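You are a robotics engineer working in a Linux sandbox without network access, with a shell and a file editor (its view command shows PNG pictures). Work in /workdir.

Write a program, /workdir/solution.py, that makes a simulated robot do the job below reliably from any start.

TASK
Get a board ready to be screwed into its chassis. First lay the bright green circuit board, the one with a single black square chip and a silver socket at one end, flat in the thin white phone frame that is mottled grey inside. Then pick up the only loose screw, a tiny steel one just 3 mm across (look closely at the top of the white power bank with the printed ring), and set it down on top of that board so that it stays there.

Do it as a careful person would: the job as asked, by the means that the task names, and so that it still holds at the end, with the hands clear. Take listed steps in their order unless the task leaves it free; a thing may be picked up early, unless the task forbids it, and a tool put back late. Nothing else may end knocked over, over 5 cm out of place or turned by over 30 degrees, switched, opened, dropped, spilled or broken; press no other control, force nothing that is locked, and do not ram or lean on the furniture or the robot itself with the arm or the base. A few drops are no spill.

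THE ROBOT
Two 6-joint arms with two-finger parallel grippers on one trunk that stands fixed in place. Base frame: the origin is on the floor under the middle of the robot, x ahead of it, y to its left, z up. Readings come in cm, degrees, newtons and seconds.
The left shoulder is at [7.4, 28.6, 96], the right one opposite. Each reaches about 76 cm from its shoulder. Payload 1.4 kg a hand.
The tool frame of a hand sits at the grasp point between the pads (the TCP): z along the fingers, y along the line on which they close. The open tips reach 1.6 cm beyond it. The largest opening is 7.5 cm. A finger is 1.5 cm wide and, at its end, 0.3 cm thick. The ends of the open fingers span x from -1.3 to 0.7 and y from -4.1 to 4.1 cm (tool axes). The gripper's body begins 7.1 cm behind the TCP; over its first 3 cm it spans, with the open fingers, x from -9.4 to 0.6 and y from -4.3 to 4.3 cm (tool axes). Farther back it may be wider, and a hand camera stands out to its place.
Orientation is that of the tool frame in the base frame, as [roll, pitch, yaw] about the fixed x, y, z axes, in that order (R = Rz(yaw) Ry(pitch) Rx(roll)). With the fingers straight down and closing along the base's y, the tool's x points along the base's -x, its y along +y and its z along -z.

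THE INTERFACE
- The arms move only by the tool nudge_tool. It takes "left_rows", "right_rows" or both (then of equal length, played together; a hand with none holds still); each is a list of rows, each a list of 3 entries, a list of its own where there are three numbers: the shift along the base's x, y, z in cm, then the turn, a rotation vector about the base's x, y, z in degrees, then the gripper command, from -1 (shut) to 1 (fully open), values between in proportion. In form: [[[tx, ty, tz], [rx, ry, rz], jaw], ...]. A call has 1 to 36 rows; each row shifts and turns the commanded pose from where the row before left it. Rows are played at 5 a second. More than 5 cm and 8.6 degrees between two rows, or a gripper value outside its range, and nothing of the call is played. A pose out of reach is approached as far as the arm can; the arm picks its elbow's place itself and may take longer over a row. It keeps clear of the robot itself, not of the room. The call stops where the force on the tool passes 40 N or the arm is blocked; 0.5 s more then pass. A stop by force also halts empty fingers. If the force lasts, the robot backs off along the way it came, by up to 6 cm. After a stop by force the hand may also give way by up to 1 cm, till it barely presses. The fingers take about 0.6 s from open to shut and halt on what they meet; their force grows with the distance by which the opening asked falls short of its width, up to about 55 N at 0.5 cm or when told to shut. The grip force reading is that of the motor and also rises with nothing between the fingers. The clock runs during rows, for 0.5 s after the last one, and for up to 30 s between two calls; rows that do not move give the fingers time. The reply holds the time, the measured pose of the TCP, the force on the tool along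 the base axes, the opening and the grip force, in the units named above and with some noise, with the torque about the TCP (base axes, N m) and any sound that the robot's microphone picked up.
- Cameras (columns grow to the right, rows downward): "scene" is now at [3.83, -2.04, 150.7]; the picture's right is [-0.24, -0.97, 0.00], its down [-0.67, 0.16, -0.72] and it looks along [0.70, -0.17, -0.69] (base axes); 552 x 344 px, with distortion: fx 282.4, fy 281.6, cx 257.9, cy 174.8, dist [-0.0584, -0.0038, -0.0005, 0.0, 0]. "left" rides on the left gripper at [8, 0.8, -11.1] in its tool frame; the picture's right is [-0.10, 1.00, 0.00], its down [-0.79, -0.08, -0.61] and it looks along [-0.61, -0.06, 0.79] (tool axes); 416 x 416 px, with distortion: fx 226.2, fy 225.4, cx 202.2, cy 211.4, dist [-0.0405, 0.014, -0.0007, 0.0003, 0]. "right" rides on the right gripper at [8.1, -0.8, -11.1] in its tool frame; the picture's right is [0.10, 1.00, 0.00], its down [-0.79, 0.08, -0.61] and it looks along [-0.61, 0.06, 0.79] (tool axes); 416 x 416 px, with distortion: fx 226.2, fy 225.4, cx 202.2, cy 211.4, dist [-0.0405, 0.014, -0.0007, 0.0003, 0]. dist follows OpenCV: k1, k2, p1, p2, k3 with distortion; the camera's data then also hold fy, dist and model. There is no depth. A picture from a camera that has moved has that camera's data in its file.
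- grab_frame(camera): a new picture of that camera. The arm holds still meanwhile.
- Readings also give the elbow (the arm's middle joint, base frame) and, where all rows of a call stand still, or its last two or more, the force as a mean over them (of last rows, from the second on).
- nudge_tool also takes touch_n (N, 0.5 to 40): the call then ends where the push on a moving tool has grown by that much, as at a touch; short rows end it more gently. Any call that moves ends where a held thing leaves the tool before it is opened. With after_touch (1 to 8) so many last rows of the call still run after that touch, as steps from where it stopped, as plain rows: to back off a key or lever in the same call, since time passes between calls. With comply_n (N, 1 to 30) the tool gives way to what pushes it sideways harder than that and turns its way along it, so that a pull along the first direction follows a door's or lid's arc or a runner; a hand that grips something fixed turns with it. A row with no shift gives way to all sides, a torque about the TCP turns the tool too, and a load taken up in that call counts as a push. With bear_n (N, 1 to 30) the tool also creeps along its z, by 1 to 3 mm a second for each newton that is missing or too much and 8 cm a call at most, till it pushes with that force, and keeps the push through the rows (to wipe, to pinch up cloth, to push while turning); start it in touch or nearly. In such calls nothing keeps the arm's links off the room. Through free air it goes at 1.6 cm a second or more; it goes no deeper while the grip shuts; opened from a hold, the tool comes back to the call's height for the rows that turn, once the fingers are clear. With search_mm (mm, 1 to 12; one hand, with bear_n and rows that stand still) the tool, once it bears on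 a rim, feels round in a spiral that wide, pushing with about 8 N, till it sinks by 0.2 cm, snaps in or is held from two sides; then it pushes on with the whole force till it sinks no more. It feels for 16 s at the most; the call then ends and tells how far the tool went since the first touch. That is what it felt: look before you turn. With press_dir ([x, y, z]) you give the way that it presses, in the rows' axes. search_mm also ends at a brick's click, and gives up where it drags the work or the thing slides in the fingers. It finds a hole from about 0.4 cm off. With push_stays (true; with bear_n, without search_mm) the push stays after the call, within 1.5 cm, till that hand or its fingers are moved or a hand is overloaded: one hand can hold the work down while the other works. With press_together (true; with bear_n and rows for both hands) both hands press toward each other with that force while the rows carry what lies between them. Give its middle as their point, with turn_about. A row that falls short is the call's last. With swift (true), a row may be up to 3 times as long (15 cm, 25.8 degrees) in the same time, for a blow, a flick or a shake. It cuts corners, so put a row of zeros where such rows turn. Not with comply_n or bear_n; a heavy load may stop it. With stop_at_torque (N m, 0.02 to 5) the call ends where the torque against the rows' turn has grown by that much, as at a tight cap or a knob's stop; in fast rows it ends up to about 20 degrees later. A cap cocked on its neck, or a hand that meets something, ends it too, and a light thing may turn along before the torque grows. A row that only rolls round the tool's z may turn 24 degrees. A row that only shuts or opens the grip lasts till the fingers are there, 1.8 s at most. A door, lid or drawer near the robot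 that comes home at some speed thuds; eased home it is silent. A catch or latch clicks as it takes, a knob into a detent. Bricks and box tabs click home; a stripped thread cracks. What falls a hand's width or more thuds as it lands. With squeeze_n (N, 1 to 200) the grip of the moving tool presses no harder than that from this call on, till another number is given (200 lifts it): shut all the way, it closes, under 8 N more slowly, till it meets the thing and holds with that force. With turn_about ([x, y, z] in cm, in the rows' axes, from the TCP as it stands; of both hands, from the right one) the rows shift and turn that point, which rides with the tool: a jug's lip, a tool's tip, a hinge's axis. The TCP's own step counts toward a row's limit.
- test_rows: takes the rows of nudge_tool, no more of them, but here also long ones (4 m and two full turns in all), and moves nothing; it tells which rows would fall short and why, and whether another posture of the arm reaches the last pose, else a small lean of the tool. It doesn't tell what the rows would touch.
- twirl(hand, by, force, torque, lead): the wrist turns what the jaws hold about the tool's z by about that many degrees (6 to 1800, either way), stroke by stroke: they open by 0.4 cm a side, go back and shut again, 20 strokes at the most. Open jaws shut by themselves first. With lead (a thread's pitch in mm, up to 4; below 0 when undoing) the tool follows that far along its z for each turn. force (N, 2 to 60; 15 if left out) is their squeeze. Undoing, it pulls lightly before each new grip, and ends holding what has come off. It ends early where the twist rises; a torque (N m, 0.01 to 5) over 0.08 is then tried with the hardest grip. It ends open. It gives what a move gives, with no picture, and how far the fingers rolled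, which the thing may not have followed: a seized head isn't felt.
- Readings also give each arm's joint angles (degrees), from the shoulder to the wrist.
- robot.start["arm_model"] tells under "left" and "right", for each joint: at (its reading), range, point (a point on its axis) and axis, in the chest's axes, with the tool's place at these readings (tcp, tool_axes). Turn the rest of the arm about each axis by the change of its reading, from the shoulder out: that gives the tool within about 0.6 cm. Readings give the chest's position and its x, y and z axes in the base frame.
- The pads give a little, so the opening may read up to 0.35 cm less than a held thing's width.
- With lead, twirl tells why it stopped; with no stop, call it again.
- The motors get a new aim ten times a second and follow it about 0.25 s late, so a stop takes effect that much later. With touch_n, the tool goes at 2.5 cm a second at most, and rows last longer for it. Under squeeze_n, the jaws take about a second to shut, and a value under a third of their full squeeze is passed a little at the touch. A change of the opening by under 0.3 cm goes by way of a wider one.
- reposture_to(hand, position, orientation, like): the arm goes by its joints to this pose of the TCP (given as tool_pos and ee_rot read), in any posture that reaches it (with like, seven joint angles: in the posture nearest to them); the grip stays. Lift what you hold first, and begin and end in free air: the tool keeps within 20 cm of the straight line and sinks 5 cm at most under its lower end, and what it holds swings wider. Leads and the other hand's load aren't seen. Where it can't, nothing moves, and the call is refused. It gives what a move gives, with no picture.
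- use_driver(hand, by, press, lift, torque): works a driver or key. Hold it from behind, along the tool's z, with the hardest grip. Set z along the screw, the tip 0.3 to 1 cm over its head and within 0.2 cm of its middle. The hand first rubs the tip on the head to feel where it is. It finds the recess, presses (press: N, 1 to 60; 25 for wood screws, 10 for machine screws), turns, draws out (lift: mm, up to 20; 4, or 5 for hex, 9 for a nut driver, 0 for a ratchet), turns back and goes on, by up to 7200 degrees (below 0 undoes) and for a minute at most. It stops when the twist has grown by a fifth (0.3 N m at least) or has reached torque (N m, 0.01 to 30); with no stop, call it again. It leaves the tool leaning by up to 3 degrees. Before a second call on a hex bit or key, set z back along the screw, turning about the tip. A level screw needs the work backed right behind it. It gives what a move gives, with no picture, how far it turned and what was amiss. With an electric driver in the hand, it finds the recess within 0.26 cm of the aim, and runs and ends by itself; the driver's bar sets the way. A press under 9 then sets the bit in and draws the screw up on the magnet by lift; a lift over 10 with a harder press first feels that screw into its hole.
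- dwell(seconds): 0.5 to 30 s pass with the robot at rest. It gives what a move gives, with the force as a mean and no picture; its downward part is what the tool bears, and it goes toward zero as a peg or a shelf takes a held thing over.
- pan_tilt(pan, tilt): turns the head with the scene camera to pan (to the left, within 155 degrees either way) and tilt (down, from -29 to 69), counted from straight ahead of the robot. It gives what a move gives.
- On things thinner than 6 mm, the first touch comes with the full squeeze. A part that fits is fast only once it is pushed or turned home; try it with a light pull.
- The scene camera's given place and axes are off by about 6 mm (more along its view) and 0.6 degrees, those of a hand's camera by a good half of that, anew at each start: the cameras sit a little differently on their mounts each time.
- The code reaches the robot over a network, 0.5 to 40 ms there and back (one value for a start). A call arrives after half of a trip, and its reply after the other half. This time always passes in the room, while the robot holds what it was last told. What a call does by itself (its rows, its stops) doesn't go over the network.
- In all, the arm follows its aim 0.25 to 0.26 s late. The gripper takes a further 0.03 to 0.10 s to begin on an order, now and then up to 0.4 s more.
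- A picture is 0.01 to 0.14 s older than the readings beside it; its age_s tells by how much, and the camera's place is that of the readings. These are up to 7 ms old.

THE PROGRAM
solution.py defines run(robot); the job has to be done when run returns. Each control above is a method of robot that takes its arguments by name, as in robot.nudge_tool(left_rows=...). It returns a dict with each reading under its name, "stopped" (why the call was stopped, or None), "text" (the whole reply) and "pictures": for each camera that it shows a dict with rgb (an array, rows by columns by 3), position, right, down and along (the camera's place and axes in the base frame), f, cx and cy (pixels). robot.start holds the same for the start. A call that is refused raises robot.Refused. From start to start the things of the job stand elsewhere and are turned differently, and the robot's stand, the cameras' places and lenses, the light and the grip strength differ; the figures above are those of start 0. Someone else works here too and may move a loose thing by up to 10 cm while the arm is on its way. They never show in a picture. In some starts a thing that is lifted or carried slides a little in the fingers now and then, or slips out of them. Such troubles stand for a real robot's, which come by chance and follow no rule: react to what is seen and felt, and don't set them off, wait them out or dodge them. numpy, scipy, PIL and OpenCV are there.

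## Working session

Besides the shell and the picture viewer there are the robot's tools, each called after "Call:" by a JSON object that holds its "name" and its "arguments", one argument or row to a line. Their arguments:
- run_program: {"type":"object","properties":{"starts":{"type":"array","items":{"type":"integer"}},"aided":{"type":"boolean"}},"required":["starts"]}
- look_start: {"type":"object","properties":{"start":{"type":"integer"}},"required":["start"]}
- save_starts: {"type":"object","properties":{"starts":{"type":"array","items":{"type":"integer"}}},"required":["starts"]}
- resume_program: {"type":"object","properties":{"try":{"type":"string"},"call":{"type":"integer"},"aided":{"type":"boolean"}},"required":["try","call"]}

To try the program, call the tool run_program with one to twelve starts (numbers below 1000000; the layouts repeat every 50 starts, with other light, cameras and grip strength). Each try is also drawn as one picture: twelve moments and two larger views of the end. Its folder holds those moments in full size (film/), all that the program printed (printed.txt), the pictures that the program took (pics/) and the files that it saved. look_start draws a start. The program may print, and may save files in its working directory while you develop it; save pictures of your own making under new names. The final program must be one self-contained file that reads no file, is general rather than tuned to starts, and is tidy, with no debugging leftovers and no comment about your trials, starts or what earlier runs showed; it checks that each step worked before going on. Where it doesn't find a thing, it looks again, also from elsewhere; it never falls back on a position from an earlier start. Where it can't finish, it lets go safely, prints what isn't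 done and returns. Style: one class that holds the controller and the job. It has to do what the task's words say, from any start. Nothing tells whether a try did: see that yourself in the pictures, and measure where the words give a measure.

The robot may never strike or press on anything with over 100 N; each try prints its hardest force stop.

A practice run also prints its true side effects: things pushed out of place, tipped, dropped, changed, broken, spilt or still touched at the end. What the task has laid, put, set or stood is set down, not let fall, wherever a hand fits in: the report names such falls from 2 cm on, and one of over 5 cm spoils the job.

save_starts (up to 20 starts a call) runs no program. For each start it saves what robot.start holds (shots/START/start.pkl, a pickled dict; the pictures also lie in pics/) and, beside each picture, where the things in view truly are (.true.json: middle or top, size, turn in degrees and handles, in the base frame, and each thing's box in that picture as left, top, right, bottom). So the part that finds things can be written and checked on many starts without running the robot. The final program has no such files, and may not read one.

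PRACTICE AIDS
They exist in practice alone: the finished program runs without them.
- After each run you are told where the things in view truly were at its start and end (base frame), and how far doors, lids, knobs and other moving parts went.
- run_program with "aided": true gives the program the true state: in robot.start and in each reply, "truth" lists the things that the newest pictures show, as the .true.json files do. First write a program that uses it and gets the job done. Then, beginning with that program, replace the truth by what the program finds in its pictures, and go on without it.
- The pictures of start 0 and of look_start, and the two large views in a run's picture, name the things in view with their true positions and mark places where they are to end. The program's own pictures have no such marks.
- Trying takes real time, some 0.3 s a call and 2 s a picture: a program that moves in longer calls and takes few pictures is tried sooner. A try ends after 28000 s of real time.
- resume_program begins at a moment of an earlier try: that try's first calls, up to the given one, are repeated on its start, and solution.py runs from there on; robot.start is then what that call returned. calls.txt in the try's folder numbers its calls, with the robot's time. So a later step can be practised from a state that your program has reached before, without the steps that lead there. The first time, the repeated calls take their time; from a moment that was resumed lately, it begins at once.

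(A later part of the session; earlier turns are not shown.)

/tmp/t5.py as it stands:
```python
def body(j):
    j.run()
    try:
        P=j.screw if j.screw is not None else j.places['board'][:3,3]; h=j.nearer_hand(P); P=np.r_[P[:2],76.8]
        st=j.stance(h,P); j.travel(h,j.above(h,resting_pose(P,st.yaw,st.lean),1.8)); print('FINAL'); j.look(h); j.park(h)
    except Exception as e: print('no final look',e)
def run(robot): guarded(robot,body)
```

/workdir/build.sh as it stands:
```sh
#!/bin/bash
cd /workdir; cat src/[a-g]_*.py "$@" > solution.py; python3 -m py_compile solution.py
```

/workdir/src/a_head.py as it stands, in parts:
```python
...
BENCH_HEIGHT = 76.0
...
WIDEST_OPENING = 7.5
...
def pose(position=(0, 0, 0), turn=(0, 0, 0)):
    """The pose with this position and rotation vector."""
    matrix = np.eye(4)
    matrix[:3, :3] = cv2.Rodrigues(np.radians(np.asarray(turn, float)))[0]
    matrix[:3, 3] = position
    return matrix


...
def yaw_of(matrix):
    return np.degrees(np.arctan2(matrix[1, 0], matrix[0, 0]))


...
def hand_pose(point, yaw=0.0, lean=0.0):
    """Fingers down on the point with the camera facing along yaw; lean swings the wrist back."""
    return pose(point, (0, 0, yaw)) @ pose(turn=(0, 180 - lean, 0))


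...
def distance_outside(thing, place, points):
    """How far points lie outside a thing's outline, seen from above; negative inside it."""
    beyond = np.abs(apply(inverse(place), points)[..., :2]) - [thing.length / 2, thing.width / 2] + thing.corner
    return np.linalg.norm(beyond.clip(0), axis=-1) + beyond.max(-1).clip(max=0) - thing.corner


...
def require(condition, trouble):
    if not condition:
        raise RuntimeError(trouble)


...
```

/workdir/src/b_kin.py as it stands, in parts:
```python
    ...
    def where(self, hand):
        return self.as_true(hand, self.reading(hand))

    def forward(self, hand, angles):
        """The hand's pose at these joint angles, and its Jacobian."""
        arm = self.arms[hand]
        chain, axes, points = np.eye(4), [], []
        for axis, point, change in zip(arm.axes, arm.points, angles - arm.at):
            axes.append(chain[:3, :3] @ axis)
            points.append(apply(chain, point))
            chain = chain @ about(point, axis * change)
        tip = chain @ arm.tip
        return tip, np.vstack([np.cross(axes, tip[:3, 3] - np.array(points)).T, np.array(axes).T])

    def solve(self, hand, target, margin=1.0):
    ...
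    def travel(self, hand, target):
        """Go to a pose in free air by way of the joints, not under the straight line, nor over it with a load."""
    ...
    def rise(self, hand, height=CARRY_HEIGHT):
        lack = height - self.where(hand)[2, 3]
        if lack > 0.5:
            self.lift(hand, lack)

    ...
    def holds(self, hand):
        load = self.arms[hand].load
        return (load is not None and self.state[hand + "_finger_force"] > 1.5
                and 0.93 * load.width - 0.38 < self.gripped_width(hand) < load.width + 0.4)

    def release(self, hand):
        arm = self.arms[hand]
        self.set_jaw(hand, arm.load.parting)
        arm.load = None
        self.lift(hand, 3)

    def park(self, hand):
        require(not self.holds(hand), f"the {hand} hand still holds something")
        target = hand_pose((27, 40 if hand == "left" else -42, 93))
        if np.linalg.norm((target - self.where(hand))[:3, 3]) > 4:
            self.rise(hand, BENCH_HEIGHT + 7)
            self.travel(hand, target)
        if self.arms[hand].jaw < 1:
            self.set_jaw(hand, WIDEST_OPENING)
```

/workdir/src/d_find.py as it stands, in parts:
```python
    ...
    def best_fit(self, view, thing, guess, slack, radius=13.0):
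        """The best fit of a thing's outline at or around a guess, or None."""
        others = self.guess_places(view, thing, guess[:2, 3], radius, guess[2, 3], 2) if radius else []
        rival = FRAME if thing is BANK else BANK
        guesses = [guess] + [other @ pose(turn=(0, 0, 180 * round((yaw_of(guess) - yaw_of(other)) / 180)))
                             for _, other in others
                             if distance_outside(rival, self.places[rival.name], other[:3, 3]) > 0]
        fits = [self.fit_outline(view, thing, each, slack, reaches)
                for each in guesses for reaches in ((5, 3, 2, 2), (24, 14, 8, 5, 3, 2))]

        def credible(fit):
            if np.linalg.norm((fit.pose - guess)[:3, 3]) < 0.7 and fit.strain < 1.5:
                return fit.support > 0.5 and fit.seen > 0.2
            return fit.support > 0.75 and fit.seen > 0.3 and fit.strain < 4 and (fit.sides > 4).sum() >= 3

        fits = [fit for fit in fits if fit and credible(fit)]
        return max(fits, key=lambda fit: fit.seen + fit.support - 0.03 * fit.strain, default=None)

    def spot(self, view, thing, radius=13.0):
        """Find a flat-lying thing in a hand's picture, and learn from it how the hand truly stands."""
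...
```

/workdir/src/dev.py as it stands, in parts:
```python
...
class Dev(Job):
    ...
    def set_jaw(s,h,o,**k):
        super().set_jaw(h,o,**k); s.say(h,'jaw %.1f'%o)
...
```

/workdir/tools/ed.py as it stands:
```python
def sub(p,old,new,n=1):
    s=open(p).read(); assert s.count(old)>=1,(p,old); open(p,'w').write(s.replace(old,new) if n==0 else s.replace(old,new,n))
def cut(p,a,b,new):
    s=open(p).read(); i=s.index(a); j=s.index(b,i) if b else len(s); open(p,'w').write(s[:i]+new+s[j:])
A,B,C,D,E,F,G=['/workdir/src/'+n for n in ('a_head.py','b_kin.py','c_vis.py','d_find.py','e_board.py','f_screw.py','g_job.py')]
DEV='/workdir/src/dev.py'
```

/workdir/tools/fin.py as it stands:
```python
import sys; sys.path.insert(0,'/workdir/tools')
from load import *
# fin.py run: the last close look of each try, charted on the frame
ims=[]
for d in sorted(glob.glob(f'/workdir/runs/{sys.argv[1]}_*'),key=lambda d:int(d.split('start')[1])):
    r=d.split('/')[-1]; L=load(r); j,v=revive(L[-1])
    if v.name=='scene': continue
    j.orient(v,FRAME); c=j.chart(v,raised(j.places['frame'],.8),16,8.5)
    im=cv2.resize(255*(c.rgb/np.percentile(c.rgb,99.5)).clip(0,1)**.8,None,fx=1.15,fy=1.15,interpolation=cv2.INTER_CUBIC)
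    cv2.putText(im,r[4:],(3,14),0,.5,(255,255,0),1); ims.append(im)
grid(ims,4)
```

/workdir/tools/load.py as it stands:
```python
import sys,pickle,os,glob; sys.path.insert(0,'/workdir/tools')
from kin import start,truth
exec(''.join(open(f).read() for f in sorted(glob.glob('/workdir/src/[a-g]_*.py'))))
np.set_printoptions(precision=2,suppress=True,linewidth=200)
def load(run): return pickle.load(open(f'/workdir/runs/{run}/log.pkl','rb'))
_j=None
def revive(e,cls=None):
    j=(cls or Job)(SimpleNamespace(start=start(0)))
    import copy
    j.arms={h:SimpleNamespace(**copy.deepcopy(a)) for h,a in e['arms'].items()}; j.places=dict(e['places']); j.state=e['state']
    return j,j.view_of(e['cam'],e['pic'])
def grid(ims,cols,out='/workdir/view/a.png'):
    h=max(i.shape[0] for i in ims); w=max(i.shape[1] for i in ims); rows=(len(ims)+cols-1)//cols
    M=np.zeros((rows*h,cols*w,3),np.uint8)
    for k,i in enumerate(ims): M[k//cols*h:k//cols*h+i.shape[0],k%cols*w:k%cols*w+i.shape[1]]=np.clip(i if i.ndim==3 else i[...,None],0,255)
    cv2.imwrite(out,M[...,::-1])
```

```bash
cd /workdir && rm -rf src_old4 && cp -r src src_old4 && python3 - <<'EOF'
exec(open('tools/ed.py').read())
sub(D,'''        guesses = [guess] + [other @ pose(turn=(0, 0, 180 * round((yaw_of(guess) - yaw_of(other)) / 180)))
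                             for _, other in others
                             if distance_outside(rival, self.places[rival.name], other[:3, 3]) > 0]
''','''        guesses = [guess] + [other for _, other in others
                             if distance_outside(rival, self.places[rival.name], other[:3, 3]) > 0]
''')
sub(D,'''        fits = [fit for fit in fits if fit and credible(fit)]
''','''        fits = [fit for fit in fits if fit and credible(fit)]
        for fit in fits:
            fit.pose = fit.pose @ pose(turn=(0, 0, 180 * (fit.pose[:3, 0] @ guess[:3, 0] < 0)))
''')
sub(D,'''"""The best fit of a thing's outline at or around a guess, or None."""''','''"""The best fit of a thing's outline at or around a guess, facing the same way, or None."""''')
sub(B,'''        arm = self.arms[hand]
        self.set_jaw(hand, 0, squeeze_n=thing.squeeze)
        arm.load, arm.taken_at = thing, self.where(hand)
        if not self.holds(hand):
            self.release(hand)
            require(False, f"the fingers missed the {thing.name}")
        self.rise(hand)
''','''        arm = self.arms[hand]
        with suppress(RuntimeError):
            self.set_jaw(hand, 0, squeeze_n=thing.squeeze)
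        arm.load, arm.taken_at = thing, self.where(hand)
        if self.state["stopped"] or not self.holds(hand):
            self.release(hand)
            require(False, f"the fingers missed the {thing.name}")
        self.rise(hand)
''')
sub(B,'''        target = hand_pose((27, 40 if hand == "left" else -42, 93))
        if np.linalg.norm((target - self.where(hand))[:3, 3]) > 4:
            self.rise(hand, BENCH_HEIGHT + 7)
            self.travel(hand, target)
        if self.arms[hand].jaw < 1:
            self.set_jaw(hand, WIDEST_OPENING)
''','''        if self.arms[hand].jaw < 1:
            self.rise(hand)
            self.set_jaw(hand, WIDEST_OPENING)
        target = hand_pose((27, 40 if hand == "left" else -42, 93))
        if np.linalg.norm((target - self.where(hand))[:3, 3]) > 4:
            self.rise(hand, BENCH_HEIGHT + 7)
            self.travel(hand, target)
''')
EOF
./build.sh src/dev.py /tmp/t5.py
```

```text
(no output)
```

Call:
{"name": "run_program", "arguments": {
  "starts": [6,9,10,12,13,19,24,25,27,28,29,32],
  "aided": true
}}

```text
start 6: the program ran to its end; ended at 275 s after 143 calls; force stops 0; side effects: none; picture: runs/033_start6/film.png
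truly, at the start (base frame, cm): charging board middle [47.6, -18.7, 76.3], turned -64.0 degrees; white phone frame middle [64.8, -8.8, 76.3], turned -108.0 degrees; power bank button middle [50.4, 6.9, 77.9], slid to -0.0 (shut 0.0, open 0.2); wireless power bank middle [47.9, 15.0, 76.9], turned 0.0 degrees
truly, at the end (base frame, cm): charging board middle [65.4, -8.9, 76.9], turned -108.0 degrees; white phone frame middle [64.8, -8.8, 76.3], turned -108.0 degrees; wireless power bank middle [47.9, 14.9, 76.9], turned 0.0 degrees; power bank button middle [50.4, 6.8, 77.9], slid to -0.0 (shut 0.0, open 0.2)
truly, parts that move: power bank button slides from 0 (shut) to 2 (open) mm: -0 at the start, -0 to -0 on the way, -0 at the end; hot plate dial turns from -50 (shut) to 50 (open) degrees: -50 at the start, -50 to -50 on the way, -50 at the end; hot plate power button slides from 0 (shut) to 2 (open) mm: -0 at the start, -0 to -0 on the way, -0 at the end; charger lid turns from 0 (shut) to 105 (open) degrees: -0 at the start, -0 to -0 on the way, -0 at the end; charger power button slides from 0 (shut) to 2 (open) mm: -0 at the start, -0 to -0 on the way, -0 at the end; alcohol spray bottle trigger turns from 0 (shut) to 20 (open) degrees: -0 at the start, -0 to -0 on the way, -0 at the end

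start 9: the program ran to its end; ended at 294 s after 141 calls; force stops 0; side effects: none; picture: runs/033_start9/film.png
truly, at the start (base frame, cm): charging board middle [41.1, -3.6, 76.3], turned -122.0 degrees; white phone frame middle [65.4, 0.0, 76.3], turned -23.0 degrees; wireless power bank middle [47.9, 20.0, 76.9], turned 0.0 degrees; red opened phone middle [68.5, 12.0, 76.4], turned -90.0 degrees
truly, at the end (base frame, cm): charging board middle [61.7, -7.5, 76.9], turned 161.0 degrees; white phone frame middle [61.8, -7.9, 76.3], turned -20.0 degrees; wireless power bank middle [47.9, 19.9, 76.9], turned 0.0 degrees; power bank button middle [50.4, 11.8, 77.9], slid to -0.0 (shut 0.0, open 0.2)
truly, parts that move: hot plate dial turns from -50 (shut) to 50 (open) degrees: -50 at the start, -50 to -50 on the way, -50 at the end; charger lid turns from 0 (shut) to 105 (open) degrees: -0 at the start, -0 to -0 on the way, -0 at the end; alcohol spray bottle trigger turns from 0 (shut) to 20 (open) degrees: -0 at the start, -0 to -0 on the way, -0 at the end; hot plate power button slides from 0 (shut) to 2 (open) mm: -0 at the start, -0 to -0 on the way, -0 at the end; charger power button slides from 0 (shut) to 2 (open) mm: -0 at the start, -0 to -0 on the way, -0 at the end; power bank button slides from 0 (shut) to 2 (open) mm: -0 at the start, -0 to -0 on the way, -0 at the end

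start 10: the program ran to its end; ended at 853 s after 415 calls; force stops 1, the hardest at 40 N; side effects: loose screw was dropped, not set down; picture: runs/033_start10/film.png
truly, at the start (base frame, cm): charging board middle [42.5, -17.8, 76.3], turned 171.0 degrees; white phone frame middle [69.4, -8.6, 76.3], turned -107.0 degrees; wireless power bank middle [52.9, 15.0, 76.9], turned 0.0 degrees; power bank button middle [55.4, 6.9, 77.9], slid to -0.0 (shut 0.0, open 0.2)
truly, at the end (base frame, cm): charging board middle [71.0, -8.9, 76.9], turned -106.0 degrees; white phone frame middle [69.2, -8.5, 76.3], turned -108.0 degrees; wireless power bank middle [52.8, 14.9, 76.9], turned 0.0 degrees
truly, parts that move: power bank button slides from 0 (shut) to 2 (open) mm: -0 at the start, -0 to -0 on the way, -0 at the end; hot plate dial turns from -50 (shut) to 50 (open) degrees: -50 at the start, -50 to -50 on the way, -50 at the end; charger lid turns from 0 (shut) to 105 (open) degrees: -0 at the start, -0 to -0 on the way, -0 at the end; hot plate power button slides from 0 (shut) to 2 (open) mm: -0 at the start, -0 to -0 on the way, -0 at the end; charger power button slides from 0 (shut) to 2 (open) mm: -0 at the start, -0 to -0 on the way, -0 at the end; soldering iron power button slides from 0 (shut) to 2 (open) mm: -0 at the start, -0 to -0 on the way, -0 at the end; alcohol spray bottle trigger turns from 0 (shut) to 20 (open) degrees: -0 at the start, -0 to -0 on the way, -0 at the end

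start 12: the program ran to its end; ended at 389 s after 212 calls; force stops 0; side effects: none; picture: runs/033_start12/film.png
truly, at the start (base frame, cm): charging board middle [52.3, -21.3, 76.3], turned 74.0 degrees; white phone frame middle [68.0, -17.9, 76.3], turned 133.0 degrees; wireless power bank middle [52.9, 10.0, 76.9], turned 0.0 degrees; power bank button middle [55.4, 1.9, 77.9], slid to -0.0 (shut 0.0, open 0.2)
truly, at the end (base frame, cm): charging board middle [66.8, -27.6, 76.9], turned 134.0 degrees; white phone frame middle [66.7, -27.8, 76.3], turned 133.0 degrees; tiny loose screw middle [65.7, -25.9, 76.9], turned 162.0 degrees; wireless power bank middle [52.9, 9.9, 76.9], turned 0.0 degrees
truly, parts that move: power bank button slides from 0 (shut) to 2 (open) mm: -0 at the start, -0 to -0 on the way, -0 at the end; hot plate dial turns from -50 (shut) to 50 (open) degrees: -50 at the start, -50 to -50 on the way, -50 at the end; charger lid turns from 0 (shut) to 105 (open) degrees: -0 at the start, -0 to -0 on the way, -0 at the end; charger power button slides from 0 (shut) to 2 (open) mm: -0 at the start, -0 to -0 on the way, -0 at the end; hot plate power button slides from 0 (shut) to 2 (open) mm: -0 at the start, -0 to -0 on the way, -0 at the end; soldering iron power button slides from 0 (shut) to 2 (open) mm: -0 at the start, -0 to -0 on the way, -0 at the end

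start 13: the program ran to its end; ended at 277 s after 153 calls; force stops 0; side effects: none; picture: runs/033_start13/film.png
truly, at the start (base frame, cm): charging board middle [48.6, -29.5, 76.3], turned -152.0 degrees; white phone frame middle [66.5, -6.5, 76.3], turned 87.0 degrees; power bank button middle [50.4, 6.9, 77.9], slid to -0.0 (shut 0.0, open 0.2); wireless power bank middle [47.9, 15.0, 76.9], turned 0.0 degrees; red opened phone middle [68.5, 7.0, 76.4], turned -90.0 degrees
truly, at the end (base frame, cm): charging board middle [66.3, -6.4, 76.9], turned -93.0 degrees; white phone frame middle [66.5, -6.5, 76.3], turned 87.0 degrees; wireless power bank middle [47.9, 14.9, 76.9], turned 0.0 degrees; power bank button middle [50.4, 6.8, 77.9], slid to -0.0 (shut 0.0, open 0.2)
truly, parts that move: power bank button slides from 0 (shut) to 2 (open) mm: -0 at the start, -0 to -0 on the way, -0 at the end; hot plate dial turns from -50 (shut) to 50 (open) degrees: -50 at the start, -50 to -50 on the way, -50 at the end; hot plate power button slides from 0 (shut) to 2 (open) mm: -0 at the start, -0 to -0 on the way, -0 at the end; charger lid turns from 0 (shut) to 105 (open) degrees: -0 at the start, -0 to -0 on the way, -0 at the end; alcohol spray bottle trigger turns from 0 (shut) to 20 (open) degrees: -0 at the start, -0 to -0 on the way, -0 at the end; charger power button slides from 0 (shut) to 2 (open) mm: -0 at the start, -0 to -0 on the way, -0 at the end

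start 19: the program ran to its end; ended at 257 s after 142 calls; force stops 0; side effects: none; picture: runs/033_start19/film.png
truly, at the start (base frame, cm): charging board middle [39.3, -29.7, 76.3], turned 34.0 degrees; white phone frame middle [62.9, -11.8, 76.3], turned -86.0 degrees; wireless power bank middle [47.9, 10.0, 76.9], turned 0.0 degrees; power bank button middle [50.4, 1.9, 77.9], slid to -0.0 (shut 0.0, open 0.2); red opened phone middle [68.5, 2.0, 76.4], turned -90.0 degrees
truly, at the end (base frame, cm): charging board middle [63.2, -11.7, 76.9], turned 95.0 degrees; white phone frame middle [62.9, -11.8, 76.3], turned -86.0 degrees; wireless power bank middle [47.9, 10.0, 76.9], turned 0.0 degrees
truly, parts that move: power bank button slides from 0 (shut) to 2 (open) mm: -0 at the start, -0 to -0 on the way, -0 at the end; hot plate dial turns from -50 (shut) to 50 (open) degrees: -50 at the start, -50 to -50 on the way, -50 at the end; charger lid turns from 0 (shut) to 105 (open) degrees: -0 at the start, -0 to -0 on the way, -0 at the end; hot plate power button slides from 0 (shut) to 2 (open) mm: -0 at the start, -0 to -0 on the way, -0 at the end; charger power button slides from 0 (shut) to 2 (open) mm: -0 at the start, -0 to -0 on the way, -0 at the end; alcohol spray bottle trigger turns from 0 (shut) to 20 (open) degrees: -0 at the start, -0 to -0 on the way, -0 at the end

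start 24: the program ran to its end; ended at 290 s after 150 calls; force stops 0; side effects: none; picture: runs/033_start24/film.png
truly, at the start (base frame, cm): charging board middle [37.6, -15.4, 76.3], turned -170.0 degrees; white phone frame middle [61.6, -11.4, 76.3], turned -66.0 degrees; wireless power bank middle [47.9, 10.0, 76.9], turned 0.0 degrees; power bank button middle [50.4, 1.9, 77.9], slid to -0.0 (shut 0.0, open 0.2); red opened phone middle [68.5, 2.0, 76.4], turned -90.0 degrees
truly, at the end (base frame, cm): charging board middle [62.5, -11.6, 76.9], turned 115.0 degrees; white phone frame middle [61.6, -11.4, 76.3], turned -66.0 degrees; wireless power bank middle [47.9, 10.0, 76.9], turned 0.0 degrees
truly, parts that move: power bank button slides from 0 (shut) to 2 (open) mm: -0 at the start, -0 to -0 on the way, -0 at the end; hot plate dial turns from -50 (shut) to 50 (open) degrees: -50 at the start, -50 to -50 on the way, -50 at the end; hot plate power button slides from 0 (shut) to 2 (open) mm: -0 at the start, -0 to -0 on the way, -0 at the end; charger lid turns from 0 (shut) to 105 (open) degrees: -0 at the start, -0 to -0 on the way, -0 at the end; charger power button slides from 0 (shut) to 2 (open) mm: -0 at the start, -0 to -0 on the way, -0 at the end; alcohol spray bottle trigger turns from 0 (shut) to 20 (open) degrees: -0 at the start, -0 to -0 on the way, -0 at the end

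start 25: the program ran to its end; ended at 255 s after 143 calls; force stops 0; side effects: none; picture: runs/033_start25/film.png
truly, at the start (base frame, cm): charging board middle [36.0, -20.6, 76.3], turned 142.0 degrees; white phone frame middle [41.7, -6.8, 76.3], turned -23.0 degrees; power bank button middle [45.4, 6.9, 77.9], slid to -0.0 (shut 0.0, open 0.2); wireless power bank middle [42.9, 15.0, 76.9], turned 0.0 degrees; red opened phone middle [63.5, 7.0, 76.4], turned -90.0 degrees
truly, at the end (base frame, cm): charging board middle [45.2, -12.2, 76.9], turned 156.0 degrees; white phone frame middle [45.1, -12.3, 76.3], turned -23.0 degrees; wireless power bank middle [42.9, 15.0, 76.9], turned 0.0 degrees
truly, parts that move: power bank button slides from 0 (shut) to 2 (open) mm: -0 at the start, -0 to -0 on the way, -0 at the end; hot plate dial turns from -50 (shut) to 50 (open) degrees: -50 at the start, -50 to -50 on the way, -50 at the end; hot plate power button slides from 0 (shut) to 2 (open) mm: -0 at the start, -0 to -0 on the way, -0 at the end; charger lid turns from 0 (shut) to 105 (open) degrees: -0 at the start, -0 to -0 on the way, -0 at the end; charger power button slides from 0 (shut) to 2 (open) mm: -0 at the start, -0 to -0 on the way, -0 at the end

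start 27: the program ran to its end; ended at 204 s after 108 calls; force stops 0; side effects: none; picture: runs/033_start27/film.png
truly, at the start (base frame, cm): charging board middle [56.0, -27.9, 76.3], turned 62.0 degrees; white phone frame middle [57.9, -12.9, 76.3], turned -10.0 degrees; wireless power bank middle [47.9, 10.0, 76.9], turned 0.0 degrees; power bank button middle [50.4, 1.9, 77.9], slid to -0.0 (shut 0.0, open 0.2); red opened phone middle [68.5, 2.0, 76.4], turned -90.0 degrees
truly, at the end (base frame, cm): charging board middle [58.1, -12.7, 76.9], turned 171.0 degrees; white phone frame middle [57.9, -12.9, 76.3], turned -10.0 degrees; wireless power bank middle [47.9, 10.0, 76.9], turned 0.0 degrees
truly, parts that move: power bank button slides from 0 (shut) to 2 (open) mm: -0 at the start, -0 to -0 on the way, -0 at the end; hot plate dial turns from -50 (shut) to 50 (open) degrees: -50 at the start, -50 to -50 on the way, -50 at the end; charger lid turns from 0 (shut) to 105 (open) degrees: -0 at the start, -0 to -0 on the way, -0 at the end; hot plate power button slides from 0 (shut) to 2 (open) mm: -0 at the start, -0 to -0 on the way, -0 at the end; charger power button slides from 0 (shut) to 2 (open) mm: -0 at the start, -0 to -0 on the way, -0 at the end

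start 28: the program ran to its end; ended at 259 s after 133 calls; force stops 0; side effects: none; picture: runs/033_start28/film.png
truly, at the start (base frame, cm): charging board middle [43.9, -26.6, 76.3], turned 20.0 degrees; white phone frame middle [60.8, -11.9, 76.3], turned -158.0 degrees; wireless power bank middle [47.9, 10.0, 76.9], turned 0.0 degrees; power bank button middle [50.4, 1.9, 77.9], slid to -0.0 (shut 0.0, open 0.2); red opened phone middle [68.5, 2.0, 76.4], turned -90.0 degrees
truly, at the end (base frame, cm): charging board middle [61.0, -12.2, 76.9], turned -158.0 degrees; white phone frame middle [60.8, -11.9, 76.3], turned -158.0 degrees; wireless power bank middle [47.9, 10.0, 76.9], turned 0.0 degrees
truly, parts that move: power bank button slides from 0 (shut) to 2 (open) mm: -0 at the start, -0 to -0 on the way, -0 at the end; hot plate dial turns from -50 (shut) to 50 (open) degrees: -50 at the start, -50 to -50 on the way, -50 at the end; charger lid turns from 0 (shut) to 105 (open) degrees: -0 at the start, -0 to -0 on the way, -0 at the end; hot plate power button slides from 0 (shut) to 2 (open) mm: -0 at the start, -0 to -0 on the way, -0 at the end; charger power button slides from 0 (shut) to 2 (open) mm: -0 at the start, -0 to -0 on the way, -0 at the end; alcohol spray bottle trigger turns from 0 (shut) to 20 (open) degrees: -0 at the start, -0 to -0 on the way, -0 at the end

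start 29: the program ran to its end; ended at 2956 s after 1332 calls; force stops 0; side effects: loose screw tipped; picture: runs/033_start29/film.png
truly, at the start (base frame, cm): charging board middle [46.3, -14.5, 76.3], turned 179.0 degrees; white phone frame middle [64.1, -10.8, 76.3], turned -9.0 degrees; wireless power bank middle [52.9, 10.0, 76.9], turned 0.0 degrees; power bank button middle [55.4, 1.9, 77.9], slid to -0.0 (shut 0.0, open 0.2)
truly, at the end (base frame, cm): charging board middle [64.1, -10.7, 76.9], turned 171.0 degrees; white phone frame middle [64.1, -10.8, 76.3], turned -9.0 degrees; wireless power bank middle [52.9, 9.7, 76.9], turned 0.0 degrees
truly, parts that move: power bank button slides from 0 (shut) to 2 (open) mm: -0 at the start, -0 to -0 on the way, -0 at the end; hot plate dial turns from -50 (shut) to 50 (open) degrees: -50 at the start, -50 to -50 on the way, -50 at the end; charger lid turns from 0 (shut) to 105 (open) degrees: -0 at the start, -0 to -0 on the way, -0 at the end; hot plate power button slides from 0 (shut) to 2 (open) mm: -0 at the start, -0 to -0 on the way, -0 at the end; charger power button slides from 0 (shut) to 2 (open) mm: -0 at the start, -0 to -0 on the way, -0 at the end; alcohol spray bottle trigger turns from 0 (shut) to 20 (open) degrees: -0 at the start, -0 to -0 on the way, -0 at the end

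start 32: the program ran to its end; ended at 271 s after 151 calls; force stops 0; side effects: none; picture: runs/033_start32/film.png
truly, at the start (base frame, cm): charging board middle [49.2, -20.9, 76.3], turned -121.0 degrees; white phone frame middle [66.7, -10.3, 76.3], turned -6.0 degrees; wireless power bank middle [52.9, 15.0, 76.9], turned 0.0 degrees; power bank button middle [55.4, 6.9, 77.9], slid to -0.0 (shut 0.0, open 0.2); red opened phone middle [73.5, 7.0, 76.4], turned -90.0 degrees
truly, at the end (base frame, cm): charging board middle [66.7, -10.2, 76.9], turned 175.0 degrees; white phone frame middle [66.7, -10.3, 76.3], turned -6.0 degrees; wireless power bank middle [52.9, 15.0, 76.9], turned 0.0 degrees
truly, parts that move: power bank button slides from 0 (shut) to 2 (open) mm: -0 at the start, -0 to -0 on the way, -0 at the end; hot plate dial turns from -50 (shut) to 50 (open) degrees: -50 at the start, -50 to -50 on the way, -50 at the end; charger lid turns from 0 (shut) to 105 (open) degrees: -0 at the start, -0 to -0 on the way, -0 at the end; charger power button slides from 0 (shut) to 2 (open) mm: -0 at the start, -0 to -0 on the way, -0 at the end; hot plate power button slides from 0 (shut) to 2 (open) mm: -0 at the start, -0 to -0 on the way, -0 at the end
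```

```bash
cd /workdir && python3 tools/res.py 033 v | cut -c1-1300 && python3 tools/fin.py 033
```

```text
033_start6 board -0.1 0.6 0.6 yaw 0 | screw 0.3 -24.2 -0.8 tilt 0 at look 19/25 t=266
    FOUND [48.13 17.37 77.8 ] power bank | PLAN left power bank ((-16, 6, 0), 0) 3.1s | PICKED lean 8 l op 0.08 3.5  144.3 | FOUND [42.97 -2.43 76.  ] None | PLAN right board ((2, 0, 0.16), 44) 3.0s | PICKED lean 16 r op 0.0 52.6  216.4 | FOUND [ 65.47 -10.67  76.16] board
033_start9 board -0.2 0.3 0.6 yaw 1 | screw 22.6 -23.3 1.0 tilt 0 at look 19/28 t=286
    !: the frame is no longer where it was. | FOUND [48.05 21.67 77.8 ] power bank | PLAN left board ((2, 0, 0.16), 42) 4.0s | PICKED lean 14 l op 0.0 52.0  238.2 | FOUND [60.52 -6.97 76.16] board
033_start10 board -0.2 1.8 0.6 yaw 2 | screw -19.9 -24.4 1.0 tilt 0 at look 18/117 t=845
    FOUND [52.93 16.37 77.8 ] power bank | PLAN left power bank ((-14, 6, 0), 0) 3.1s | !: the fingers missed the screw. | FOUND [53.04 16.28 77.8 ] power bank | PLAN left power bank ((-14, 6, 0), 0) 3.2s | PICKED lean 10 l op 0.09 3.3  231.9 | FOUND [47.66  1.43 76.  ] None | PLAN right board ((2, 0, 0.16), 44) 3.0s | PICKED lean 16 r op 0.0 40.6  311.3 | FOUND [54.77  5.42 77.8 ] power bank | PLAN left power bank ((-14, 6, 0), 0) 3.0s | !: the screw is no longer where it was. | !: the right hand can't reach down there. | !: the right hand fell short of its goal. | !: the right hand can't reach its goal. | !: the right hand can't reach down there. | !: the right hand can't reach its goal. | !: the right hand can't reach its goal. | !: the right hand can't reach its goal. | !: no grip both picks the board up and reaches the frame. | !: no grip both picks the board up and reaches the frame. | !: no grip both picks the board up and reaches the frame.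 | !: no grip both picks the board up and reaches the frame. | !: no grip both picks the board up and reaches the frame. | !: no grip both picks the board up and reaches the frame. | !: no grip both picks the board up and reaches the frame. | !: no grip both picks the board up and reaches the frame. | !: no grip both picks the board up 
033_start12 board 0.1 -0.2 0.6 yaw 1 | screw 2.0 -0.4 0.0 tilt 0 at look 36/36 t=380
    !: the frame is no longer where it was. | FOUND [53.21 12.52 77.8 ] power bank | PLAN left power bank ((-14, 6, 0), 0) 1.8s | PICKED lean 16 l op 0.0 55.4  212.8 | FOUND [52.24  3.55 77.8 ] power bank | PLAN right board ((2, 0, 0.16), 32) 1.4s | PICKED lean 28 r op 0.23 11.5  347.2 | FOUND [ 66.09 -26.19  76.16] board
033_start13 board 0.1 0.2 0.6 yaw 0 | screw 1.8 -0.4 0.0 tilt 0 at look 27/27 t=268
    FOUND [47.88 16.15 77.8 ] power bank | PLAN left power bank ((-14, 6, 0), 0) 4.0s | PICKED lean 8 l op 0.06 5.9  152.3 | FOUND [42.45  1.65 76.  ] None | PLAN right board ((2.1, -1.2, 0.16), 36) 4.5s | PICKED lean 8 r op 0.0 28.4  229.7 | FOUND [65.9  -7.39 76.16] board
033_start19 board -0.1 0.3 0.6 yaw 1 | screw 9.3 20.1 -0.8 tilt 0 at look 19/25 t=249
    FOUND [48.04 11.95 77.8 ] power bank | PLAN left power bank ((-14, 6, 0), 0) 1.8s | PICKED lean 8 l op 0.07 6.3  143.1 | FOUND [42.94 -4.68 76.  ] None | PLAN right board ((2.1, 1.2, 0.16), 34) 1.7s | PICKED lean 8 r op 0.01 35.0  203.6 | FOUND [ 62.69 -10.37  76.16] board
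033_start24 board 0.5 0.7 0.6 yaw 1 | screw 27.5 3.3 1.0 tilt 0 at look 14/26 t=282
    !: the right hand stopped: stopped in row 5 (right hand): the held thing left the tool; th | FOUND [48.17 12.36 77.8 ] power bank | PLAN left power bank ((-14, 6, 0), 0) 1.5s | PICKED lean 8 l op 0.09 4.3  145.6 | FOUND [42.57 -4.34 76.  ] None | PLAN right board ((2, 0, 0.16), 30) 1.8s | PICKED lean 8 r op 0.0 42.2  235.4 | FOUND [ 62.08 -10.39  76.16] board
033_start25 board 0.1 0.1 0.6 yaw -1 | screw 13.9 -25.6 1.0 tilt 0 at look 22/27 t=248
    !: the frame is no longer where it was. | FOUND [43.01 16.77 77.8 ] power bank | PLAN left board ((2, 0, 0.16), 22) 1.2s | PICKED lean 8 l op 0.0 53.0  192.5 | FOUND [ 43.38 -10.71  76.16] board
033_start27 board 0.2 0.2 0.6 yaw 1 | screw 1.3 0.5 0.0 tilt 0 at look 21/21 t=196
    FOUND [47.8  10.88 77.8 ] power bank | PLAN left board ((2, 0, 0.16), 40) 3.4s | PICKED lean 12 l op 0.0 49.9  148.7 | FOUND [ 56.98 -12.34  76.16] board
033_start28 board -0.1 0.4 0.6 yaw 0 | screw 16.9 -16.2 -0.8 tilt 0 at look 19/23 t=251
    FOUND [48.18 11.61 77.8 ] power bank | PLAN left power bank ((-14, 6, 0), 0) 2.3s | PICKED lean 8 l op 0.0 37.9  153.8 | FOUND [39.49 -0.86 76.  ] None | PLAN right board ((2, 0, 0.16), 18) 3.2s | PICKED lean 8 r op 0.26 9.4  217.4 | FOUND [ 60.39 -11.73  76.16] board
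033_start29 board -0.0 0.1 0.6 yaw 0 | screw 0.9 -0.6 0.0 tilt 116 at look 496/496 t=2947
    FOUND [52.99 11.51 77.8 ] power bank | PLAN left power bank ((-14, 6, 0), 0) 1.8s | PICKED lean 16 l op 0.0 43.4  177.7 | FOUND [53.59 10.92 77.8 ] power bank | PLAN left power bank ((-14, 6, 0), 0) 2.0s | !: the screw stayed behind. | FOUND [54.14 10.75 77.8 ] power bank | PLAN left power bank ((-14, 6, 0), 0) 2.5s | PICKED lean 18 l op 0.0 56.3  344.9 | FOUND [47.23 -4.03 76.  ] None | PLAN right board ((2, 0, 0.16), 32) 2.1s | PICKED lean 8 r op 0.23 9.4  415.2 | !: the screw is nowhere to be seen. | !: the screw is nowhere to be seen. | !: the screw is nowhere to be seen. | !: the screw is nowhere to be seen. | !: the screw is nowhere to be seen. | !: the screw is nowhere to be seen. | !: the screw is nowhere to be seen. | !: the screw is nowhere to be seen. | !: the screw is nowhere to be seen. | !: the screw is nowhere to be seen. | !: the screw is nowhere to be seen. | !: the screw is nowhere to be seen. | !: the screw is nowhere to be seen. | !: the screw is nowhere to be seen. | !: the screw is nowhere to be seen. | !: the screw is nowhere to be seen. | !: the screw is nowhere to be seen. | !: the screw is nowhere to be seen. | !: the screw is nowhere to be seen. | Not done: the screw isn't set on the board.
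033_start32 board -0.0 0.1 0.6 yaw 1 | screw 16.1 -25.8 1.0 tilt 0 at look 13/25 t=264
    FOUND [53.15 17.13 77.8 ] power bank | PLAN left power bank ((-16, 6, 0), 0) 2.1s | PICKED lean 14 l op 0.08 6.0  147.9 | FOUND [46.6   0.14 76.  ] None | PLAN right board ((2, 0, 0.16), 34) 1.7s | PICKED lean 8 r op 0.0 56.0  217.5 | FOUND [65.29 -9.67 76.16] board
```

View /workdir/view/a.png

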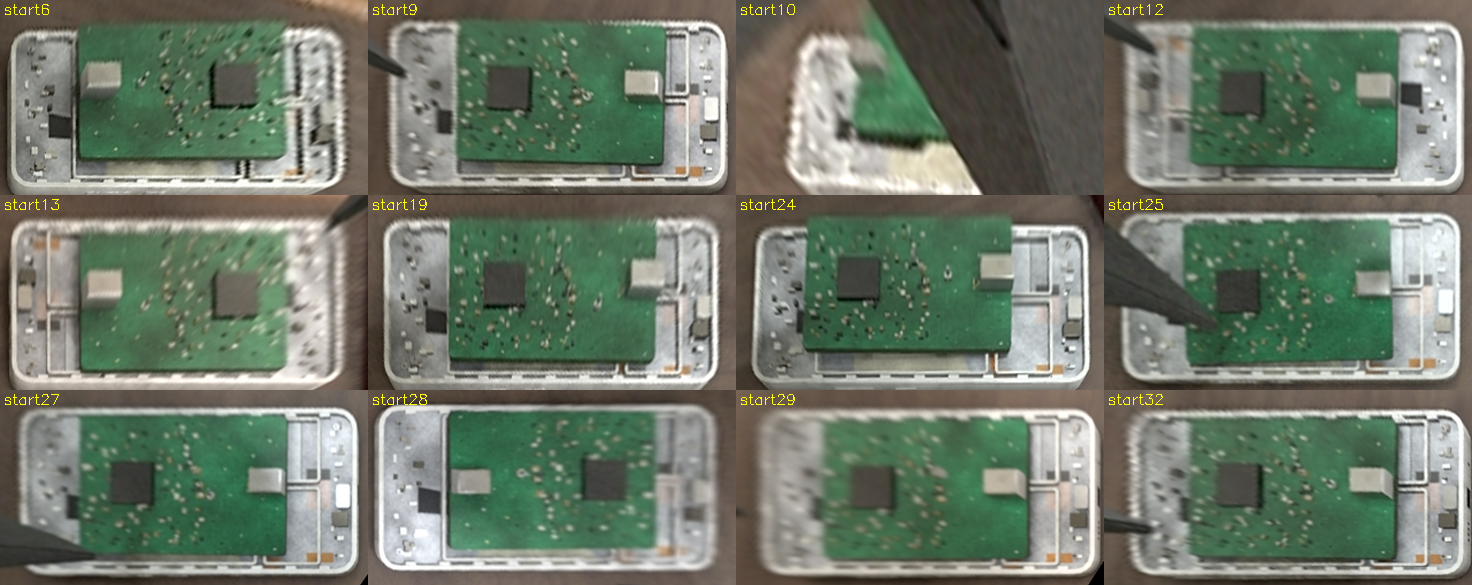

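```bash
cd /workdir && cat tools/lg.py tools/load.py; awk '/PLAN right board/{f=1} f' runs/033_start10/out.txt | grep -v "trace\|poised" | cut -c1-200 | head -90
```

```text
import sys,pickle,cv2,numpy as np
# lg.py run scale cols idx[,idx..] [x0,y0,x1,y1]
L=pickle.load(open(f'/workdir/runs/{sys.argv[1]}/log.pkl','rb')); sc=float(sys.argv[2]); cols=int(sys.argv[3]); ims=[]
for i in map(int,sys.argv[4].split(',')):
    im=L[i]['pic']['rgb'][...,::-1]
    if len(sys.argv)>5:
        x0,y0,x1,y1=map(int,sys.argv[5].split(',')); im=im[y0:y1,x0:x1]
    im=cv2.resize(im,None,fx=sc,fy=sc,interpolation=cv2.INTER_CUBIC); cv2.putText(im,'#%d'%i,(3,14),0,0.5,(0,255,255),1); ims.append(im)
h=max(i.shape[0] for i in ims); w=max(i.shape[1] for i in ims); rows=(len(ims)+cols-1)//cols
M=np.zeros((rows*h,cols*w,3),np.uint8)
for k,i in enumerate(ims): M[k//cols*h:k//cols*h+i.shape[0],k%cols*w:k%cols*w+i.shape[1]]=i
cv2.imwrite('/workdir/view/a.png',M)
import sys,pickle,os,glob; sys.path.insert(0,'/workdir/tools')
from kin import start,truth
exec(''.join(open(f).read() for f in sorted(glob.glob('/workdir/src/[a-g]_*.py'))))
np.set_printoptions(precision=2,suppress=True,linewidth=200)
def load(run): return pickle.load(open(f'/workdir/runs/{run}/log.pkl','rb'))
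_j=None
def revive(e,cls=None):
    j=(cls or Job)(SimpleNamespace(start=start(0)))
    import copy
    j.arms={h:SimpleNamespace(**copy.deepcopy(a)) for h,a in e['arms'].items()}; j.places=dict(e['places']); j.state=e['state']
    return j,j.view_of(e['cam'],e['pic'])
def grid(ims,cols,out='/workdir/view/a.png'):
    h=max(i.shape[0] for i in ims); w=max(i.shape[1] for i in ims); rows=(len(ims)+cols-1)//cols
    M=np.zeros((rows*h,cols*w,3),np.uint8)
    for k,i in enumerate(ims): M[k//cols*h:k//cols*h+i.shape[0],k%cols*w:k%cols*w+i.shape[1]]=np.clip(i if i.ndim==3 else i[...,None],0,255)
    cv2.imwrite(out,M[...,::-1])
PLAN right board ((2, 0, 0.16), 44) 3.0s
    TEXT ['stops so far: 1, the hardest at 40 N']
    jaw 3.0 r true [47.39 -1.47 84.52] lag [-0.11 -0.11  0.06] [-0.  -0.2 -0.1] F [0.38, 0.12, 0.64] op 3.19 0.0  273.0
    TEXT ['stops so far: 1, the hardest at 40 N']
  look#27 right t=274 board[69.2, -8.7, 76.9]/-109.0/0
    spot power bank [52.83 16.69 76.  ] 92.5 err [-1.52  1.61  0.   -0.12] q [36.7 53.5 65.  39.5 90.2  0.1]
    spot frame [68.77 -7.48 76.  ] 67.0 err [ 1.34  1.31  0.   -0.25] q [36.7 53.5 65.  39.5 90.2  0.1]
    specks wood 25.3@[47.9  1.7] 1.4@[49.3  0.3] 1.2@[46.1 -1.1]
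    TEXT ['stops so far: 1, the hardest at 40 N']
    TEXT ['stops so far: 1, the hardest at 40 N']
    TEXT ['stops so far: 1, the hardest at 40 N']
    TEXT ['stops so far: 1, the hardest at 40 N']
    TEXT ['stops so far: 1, the hardest at 40 N']
    TEXT ['stops so far: 1, the hardest at 40 N']
    TEXT ['stops so far: 1, the hardest at 40 N']
    TEXT ['stops so far: 1, the hardest at 40 N']
    down r true [48.12  1.94 76.36] lag [0.2  0.11 0.59] [ 0.4 -0.5 -0. ] F [-2.8, -1.9, 0.8] op 3.07 0.1  287.6
  look#28 right t=288 board[69.2, -8.7, 76.9]/-109.0/0
    specks wood 18.7@[47.9  1.4] 0.9@[45.   0.1] 0.7@[43.9  1.6]
    sighted miss [-0.52  0.32 -0.06]
    TEXT ['stops so far: 1, the hardest at 40 N']
    TEXT ['stops so far: 1, the hardest at 40 N']
    TEXT ['stops so far: 1, the hardest at 40 N']
    TEXT ['stops so far: 1, the hardest at 40 N']
    TEXT ['stops so far: 1, the hardest at 40 N']
    TEXT ['stops so far: 1, the hardest at 40 N']
    TEXT ['stops so far: 1, the hardest at 40 N']
    TEXT ['stops so far: 1, the hardest at 40 N']
    TEXT ['stops so far: 1, the hardest at 40 N']
    TEXT ['stops so far: 1, the hardest at 40 N']
    down r true [48.1   1.47 76.37] lag [0.16 0.14 0.59] [ 0.3 -0.3 -0. ] F [-7.4, -4.9, 1.7] op 3.07 0.0  305.4
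  look#29 right t=305 board[69.2, -8.7, 76.9]/-109.0/0
    specks wood 20.9@[48.   1.4] 1.0@[43.7  1.9] 0.7@[43.9  0.6]
    sighted miss [-0.15 -0.01 -0.17]
    landed miss [0.09 0.05 0.21] [-0.2  0.1 -0.2] r true [48.1   1.47 76.37] lag [0.16 0.14 0.59] [ 0.3 -0.3 -0. ] F [-7.4, -4.9, 1.7] op 3.07 0.0  305.4
    TEXT ['stops so far: 1, the hardest at 40 N']
    jaw 0.9 r true [48.2   1.54 76.31] lag [0.26 0.2  0.53] [ 0.4 -0.1 -0. ] F [-6.27, -4.61, 0.8] op 0.93 0.0  307.7
    TEXT ['heard: thud', 'stops so far: 1, the hardest at 40 N']
    jaw 0.0 r true [48.3   1.7  76.43] lag [0.36 0.37 0.64] [ 0.7 -0.4 -0. ] F [-0.51, -0.22, 1.19] op 0.0 40.5  309.2
    TEXT ['stops so far: 1, the hardest at 40 N']
  look#30 right t=311 board[69.2, -8.7, 76.9]/-109.0/0
    specks wood 1.6@[45.3  5.3] 1.2@[51.6  1.2] 1.2@[43.9  0.6]
    PICKED lean 16 r true [49.15  2.33 79.19] lag [-0.31 -0.27 -1.11] [-1.   1.1 -0. ] F [0.8, -0.7, -2.7] op 0.0 40.6  311.3
    TEXT ['stops so far: 1, the hardest at 40 N']
  look#31 right t=316 board[69.2, -8.7, 76.9]/-109.0/0
    spot frame [69.37 -8.37 76.  ] 74.5 err [-0.18  2.52  0.   -0.99] q [18.3 65.9 48.7 19.  90.6 -0.1]
    TEXT ['stops so far: 1, the hardest at 40 N']
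  look#32 right t=318 board[69.2, -8.7, 76.9]/-109.0/0
    spot frame [69.41 -8.49 76.  ] 74.6 err [-0.17  2.51  0.   -0.98] q [17.3 67.7 44.9 20.2 90.  -1. ]
    TEXT ['stops so far: 1, the hardest at 40 N']
    TEXT ['stops so far: 1, the hardest at 40 N']
    TEXT ['stops so far: 1, the hardest at 40 N']
    TEXT ['stops so far: 1, the hardest at 40 N']
    TEXT ['stops so far: 1, the hardest at 40 N']
    TEXT ['stops so far: 1, the hardest at 40 N']
    TEXT ['stops so far: 1, the hardest at 40 N']
    TEXT ['stops so far: 1, the hardest at 40 N']
    TEXT ['stops so far: 1, the hardest at 40 N']
    down r true [ 69.79 -10.38  77.1 ] lag [0.31 0.1  0.79] [ 0.3 -1.  -0. ] F [-0.6, -0.6, 0.9] op 0.0 40.9  329.5
    TEXT ['stops so far: 1, the hardest at 40 N']
    TEXT ['stops so far: 1, the hardest at 40 N']
    TEXT ['stops so far: 1, the hardest at 40 N']
    TEXT ['stops so far: 1, the hardest at 40 N']
    TEXT ['stops so far: 1, the hardest at 40 N']
    TEXT ['stops so far: 1, the hardest at 40 N']
    TEXT ['stops so far: 1, the hardest at 40 N']
    TEXT ['stops so far: 1, the hardest at 40 N']
    TEXT ['stops so far: 1, the hardest at 40 N']
    TEXT ['stops so far: 1, the hardest at 40 N']
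    down r true [ 69.23 -10.72  77.08] lag [ 0.28 -0.04  0.76] [ 0.2 -0.7 -0.1] F [-5.1, -1.9, 1.3] op 0.0 40.5  342.5
    landed miss [ 0.05 -0.19 -0.06] [ 0.3 -0.6 -0.2] r true [ 69.23 -10.72  77.08] lag [ 0.28 -0.04  0.76] [ 0.2 -0.7 -0.1] F [-5.1, -1.9, 1.3] op 0.0 40.5  342.5
    TEXT ['stops so far: 1, the hardest at 40 N']
    jaw 0.7 r true [ 69.26 -10.69  77.07] lag [ 0.31 -0.01  0.75] [ 0.3 -0.9 -0. ] F [0.04, 0.5, 0.97] op 0.87 0.1  343.8
    TEXT ['stops so far: 1, the hardest at 40 N']
    TEXT ['stops so far: 1, the hardest at 40 N']
  look#33 right t=348 board[70.1, -9.2, 76.9]/-105.0/0
    spot frame [68.9  -7.86 76.  ] 73.3 err [ 1.96  3.77  0.   -1.36] q [18.5 60.8 47.8 31.7 90.1 -0.7]
    seated False [-0.59 -0.77  0.6 ] -175.9038957569111
    TEXT ['stops so far: 1, the hardest at 40 N']
  look#34 right t=350 board[70.1, -9.2, 76.9]/-105.0/0
    spot frame [68.95 -8.3  76.  ] 73.1 err [ 1.9   3.52  0.   -1.45] q [17.7 60.  50.6 29.8 92.2 -1.1]
    specks wood 1.5@[ 72.1 -14.8] 1.4@[ 73.4 -12.3] 1.3@[64.2 -6.5]
    TEXT ['stops so far: 1, the hardest at 40 N']
  look#35 right t=352 board[70.1, -9.2, 76.9]/-105.0/0
    spot frame [68.53 -7.48 76.  ] 73.5 err [ 0.97  3.49  0.   -0.95] q [20.8 53.7 53.6 48.8 92.5 -0.5]
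    specks wood 2.1@[62.6 -9.5] 1.8@[ 64.6 -16.5] 1.5@[ 58.1 -16.6]
    TEXT ['stops so far: 1, the hardest at 40 N']
  look#36 right t=354 board[70.1, -9.2, 76.9]/-105.0/0
    spot frame [68.26 -8.92 76.  ] 73.8 err [ 2.23  2.19  0.   -2.06] q [ 7.9 57.1 51.  34.2 91.5 -0.6]
    specks wood 2.5@[ 71.8 -15.7] 2.2@[ 65.9 -23.7] 2.2@[ 66.5 -17.2]
```

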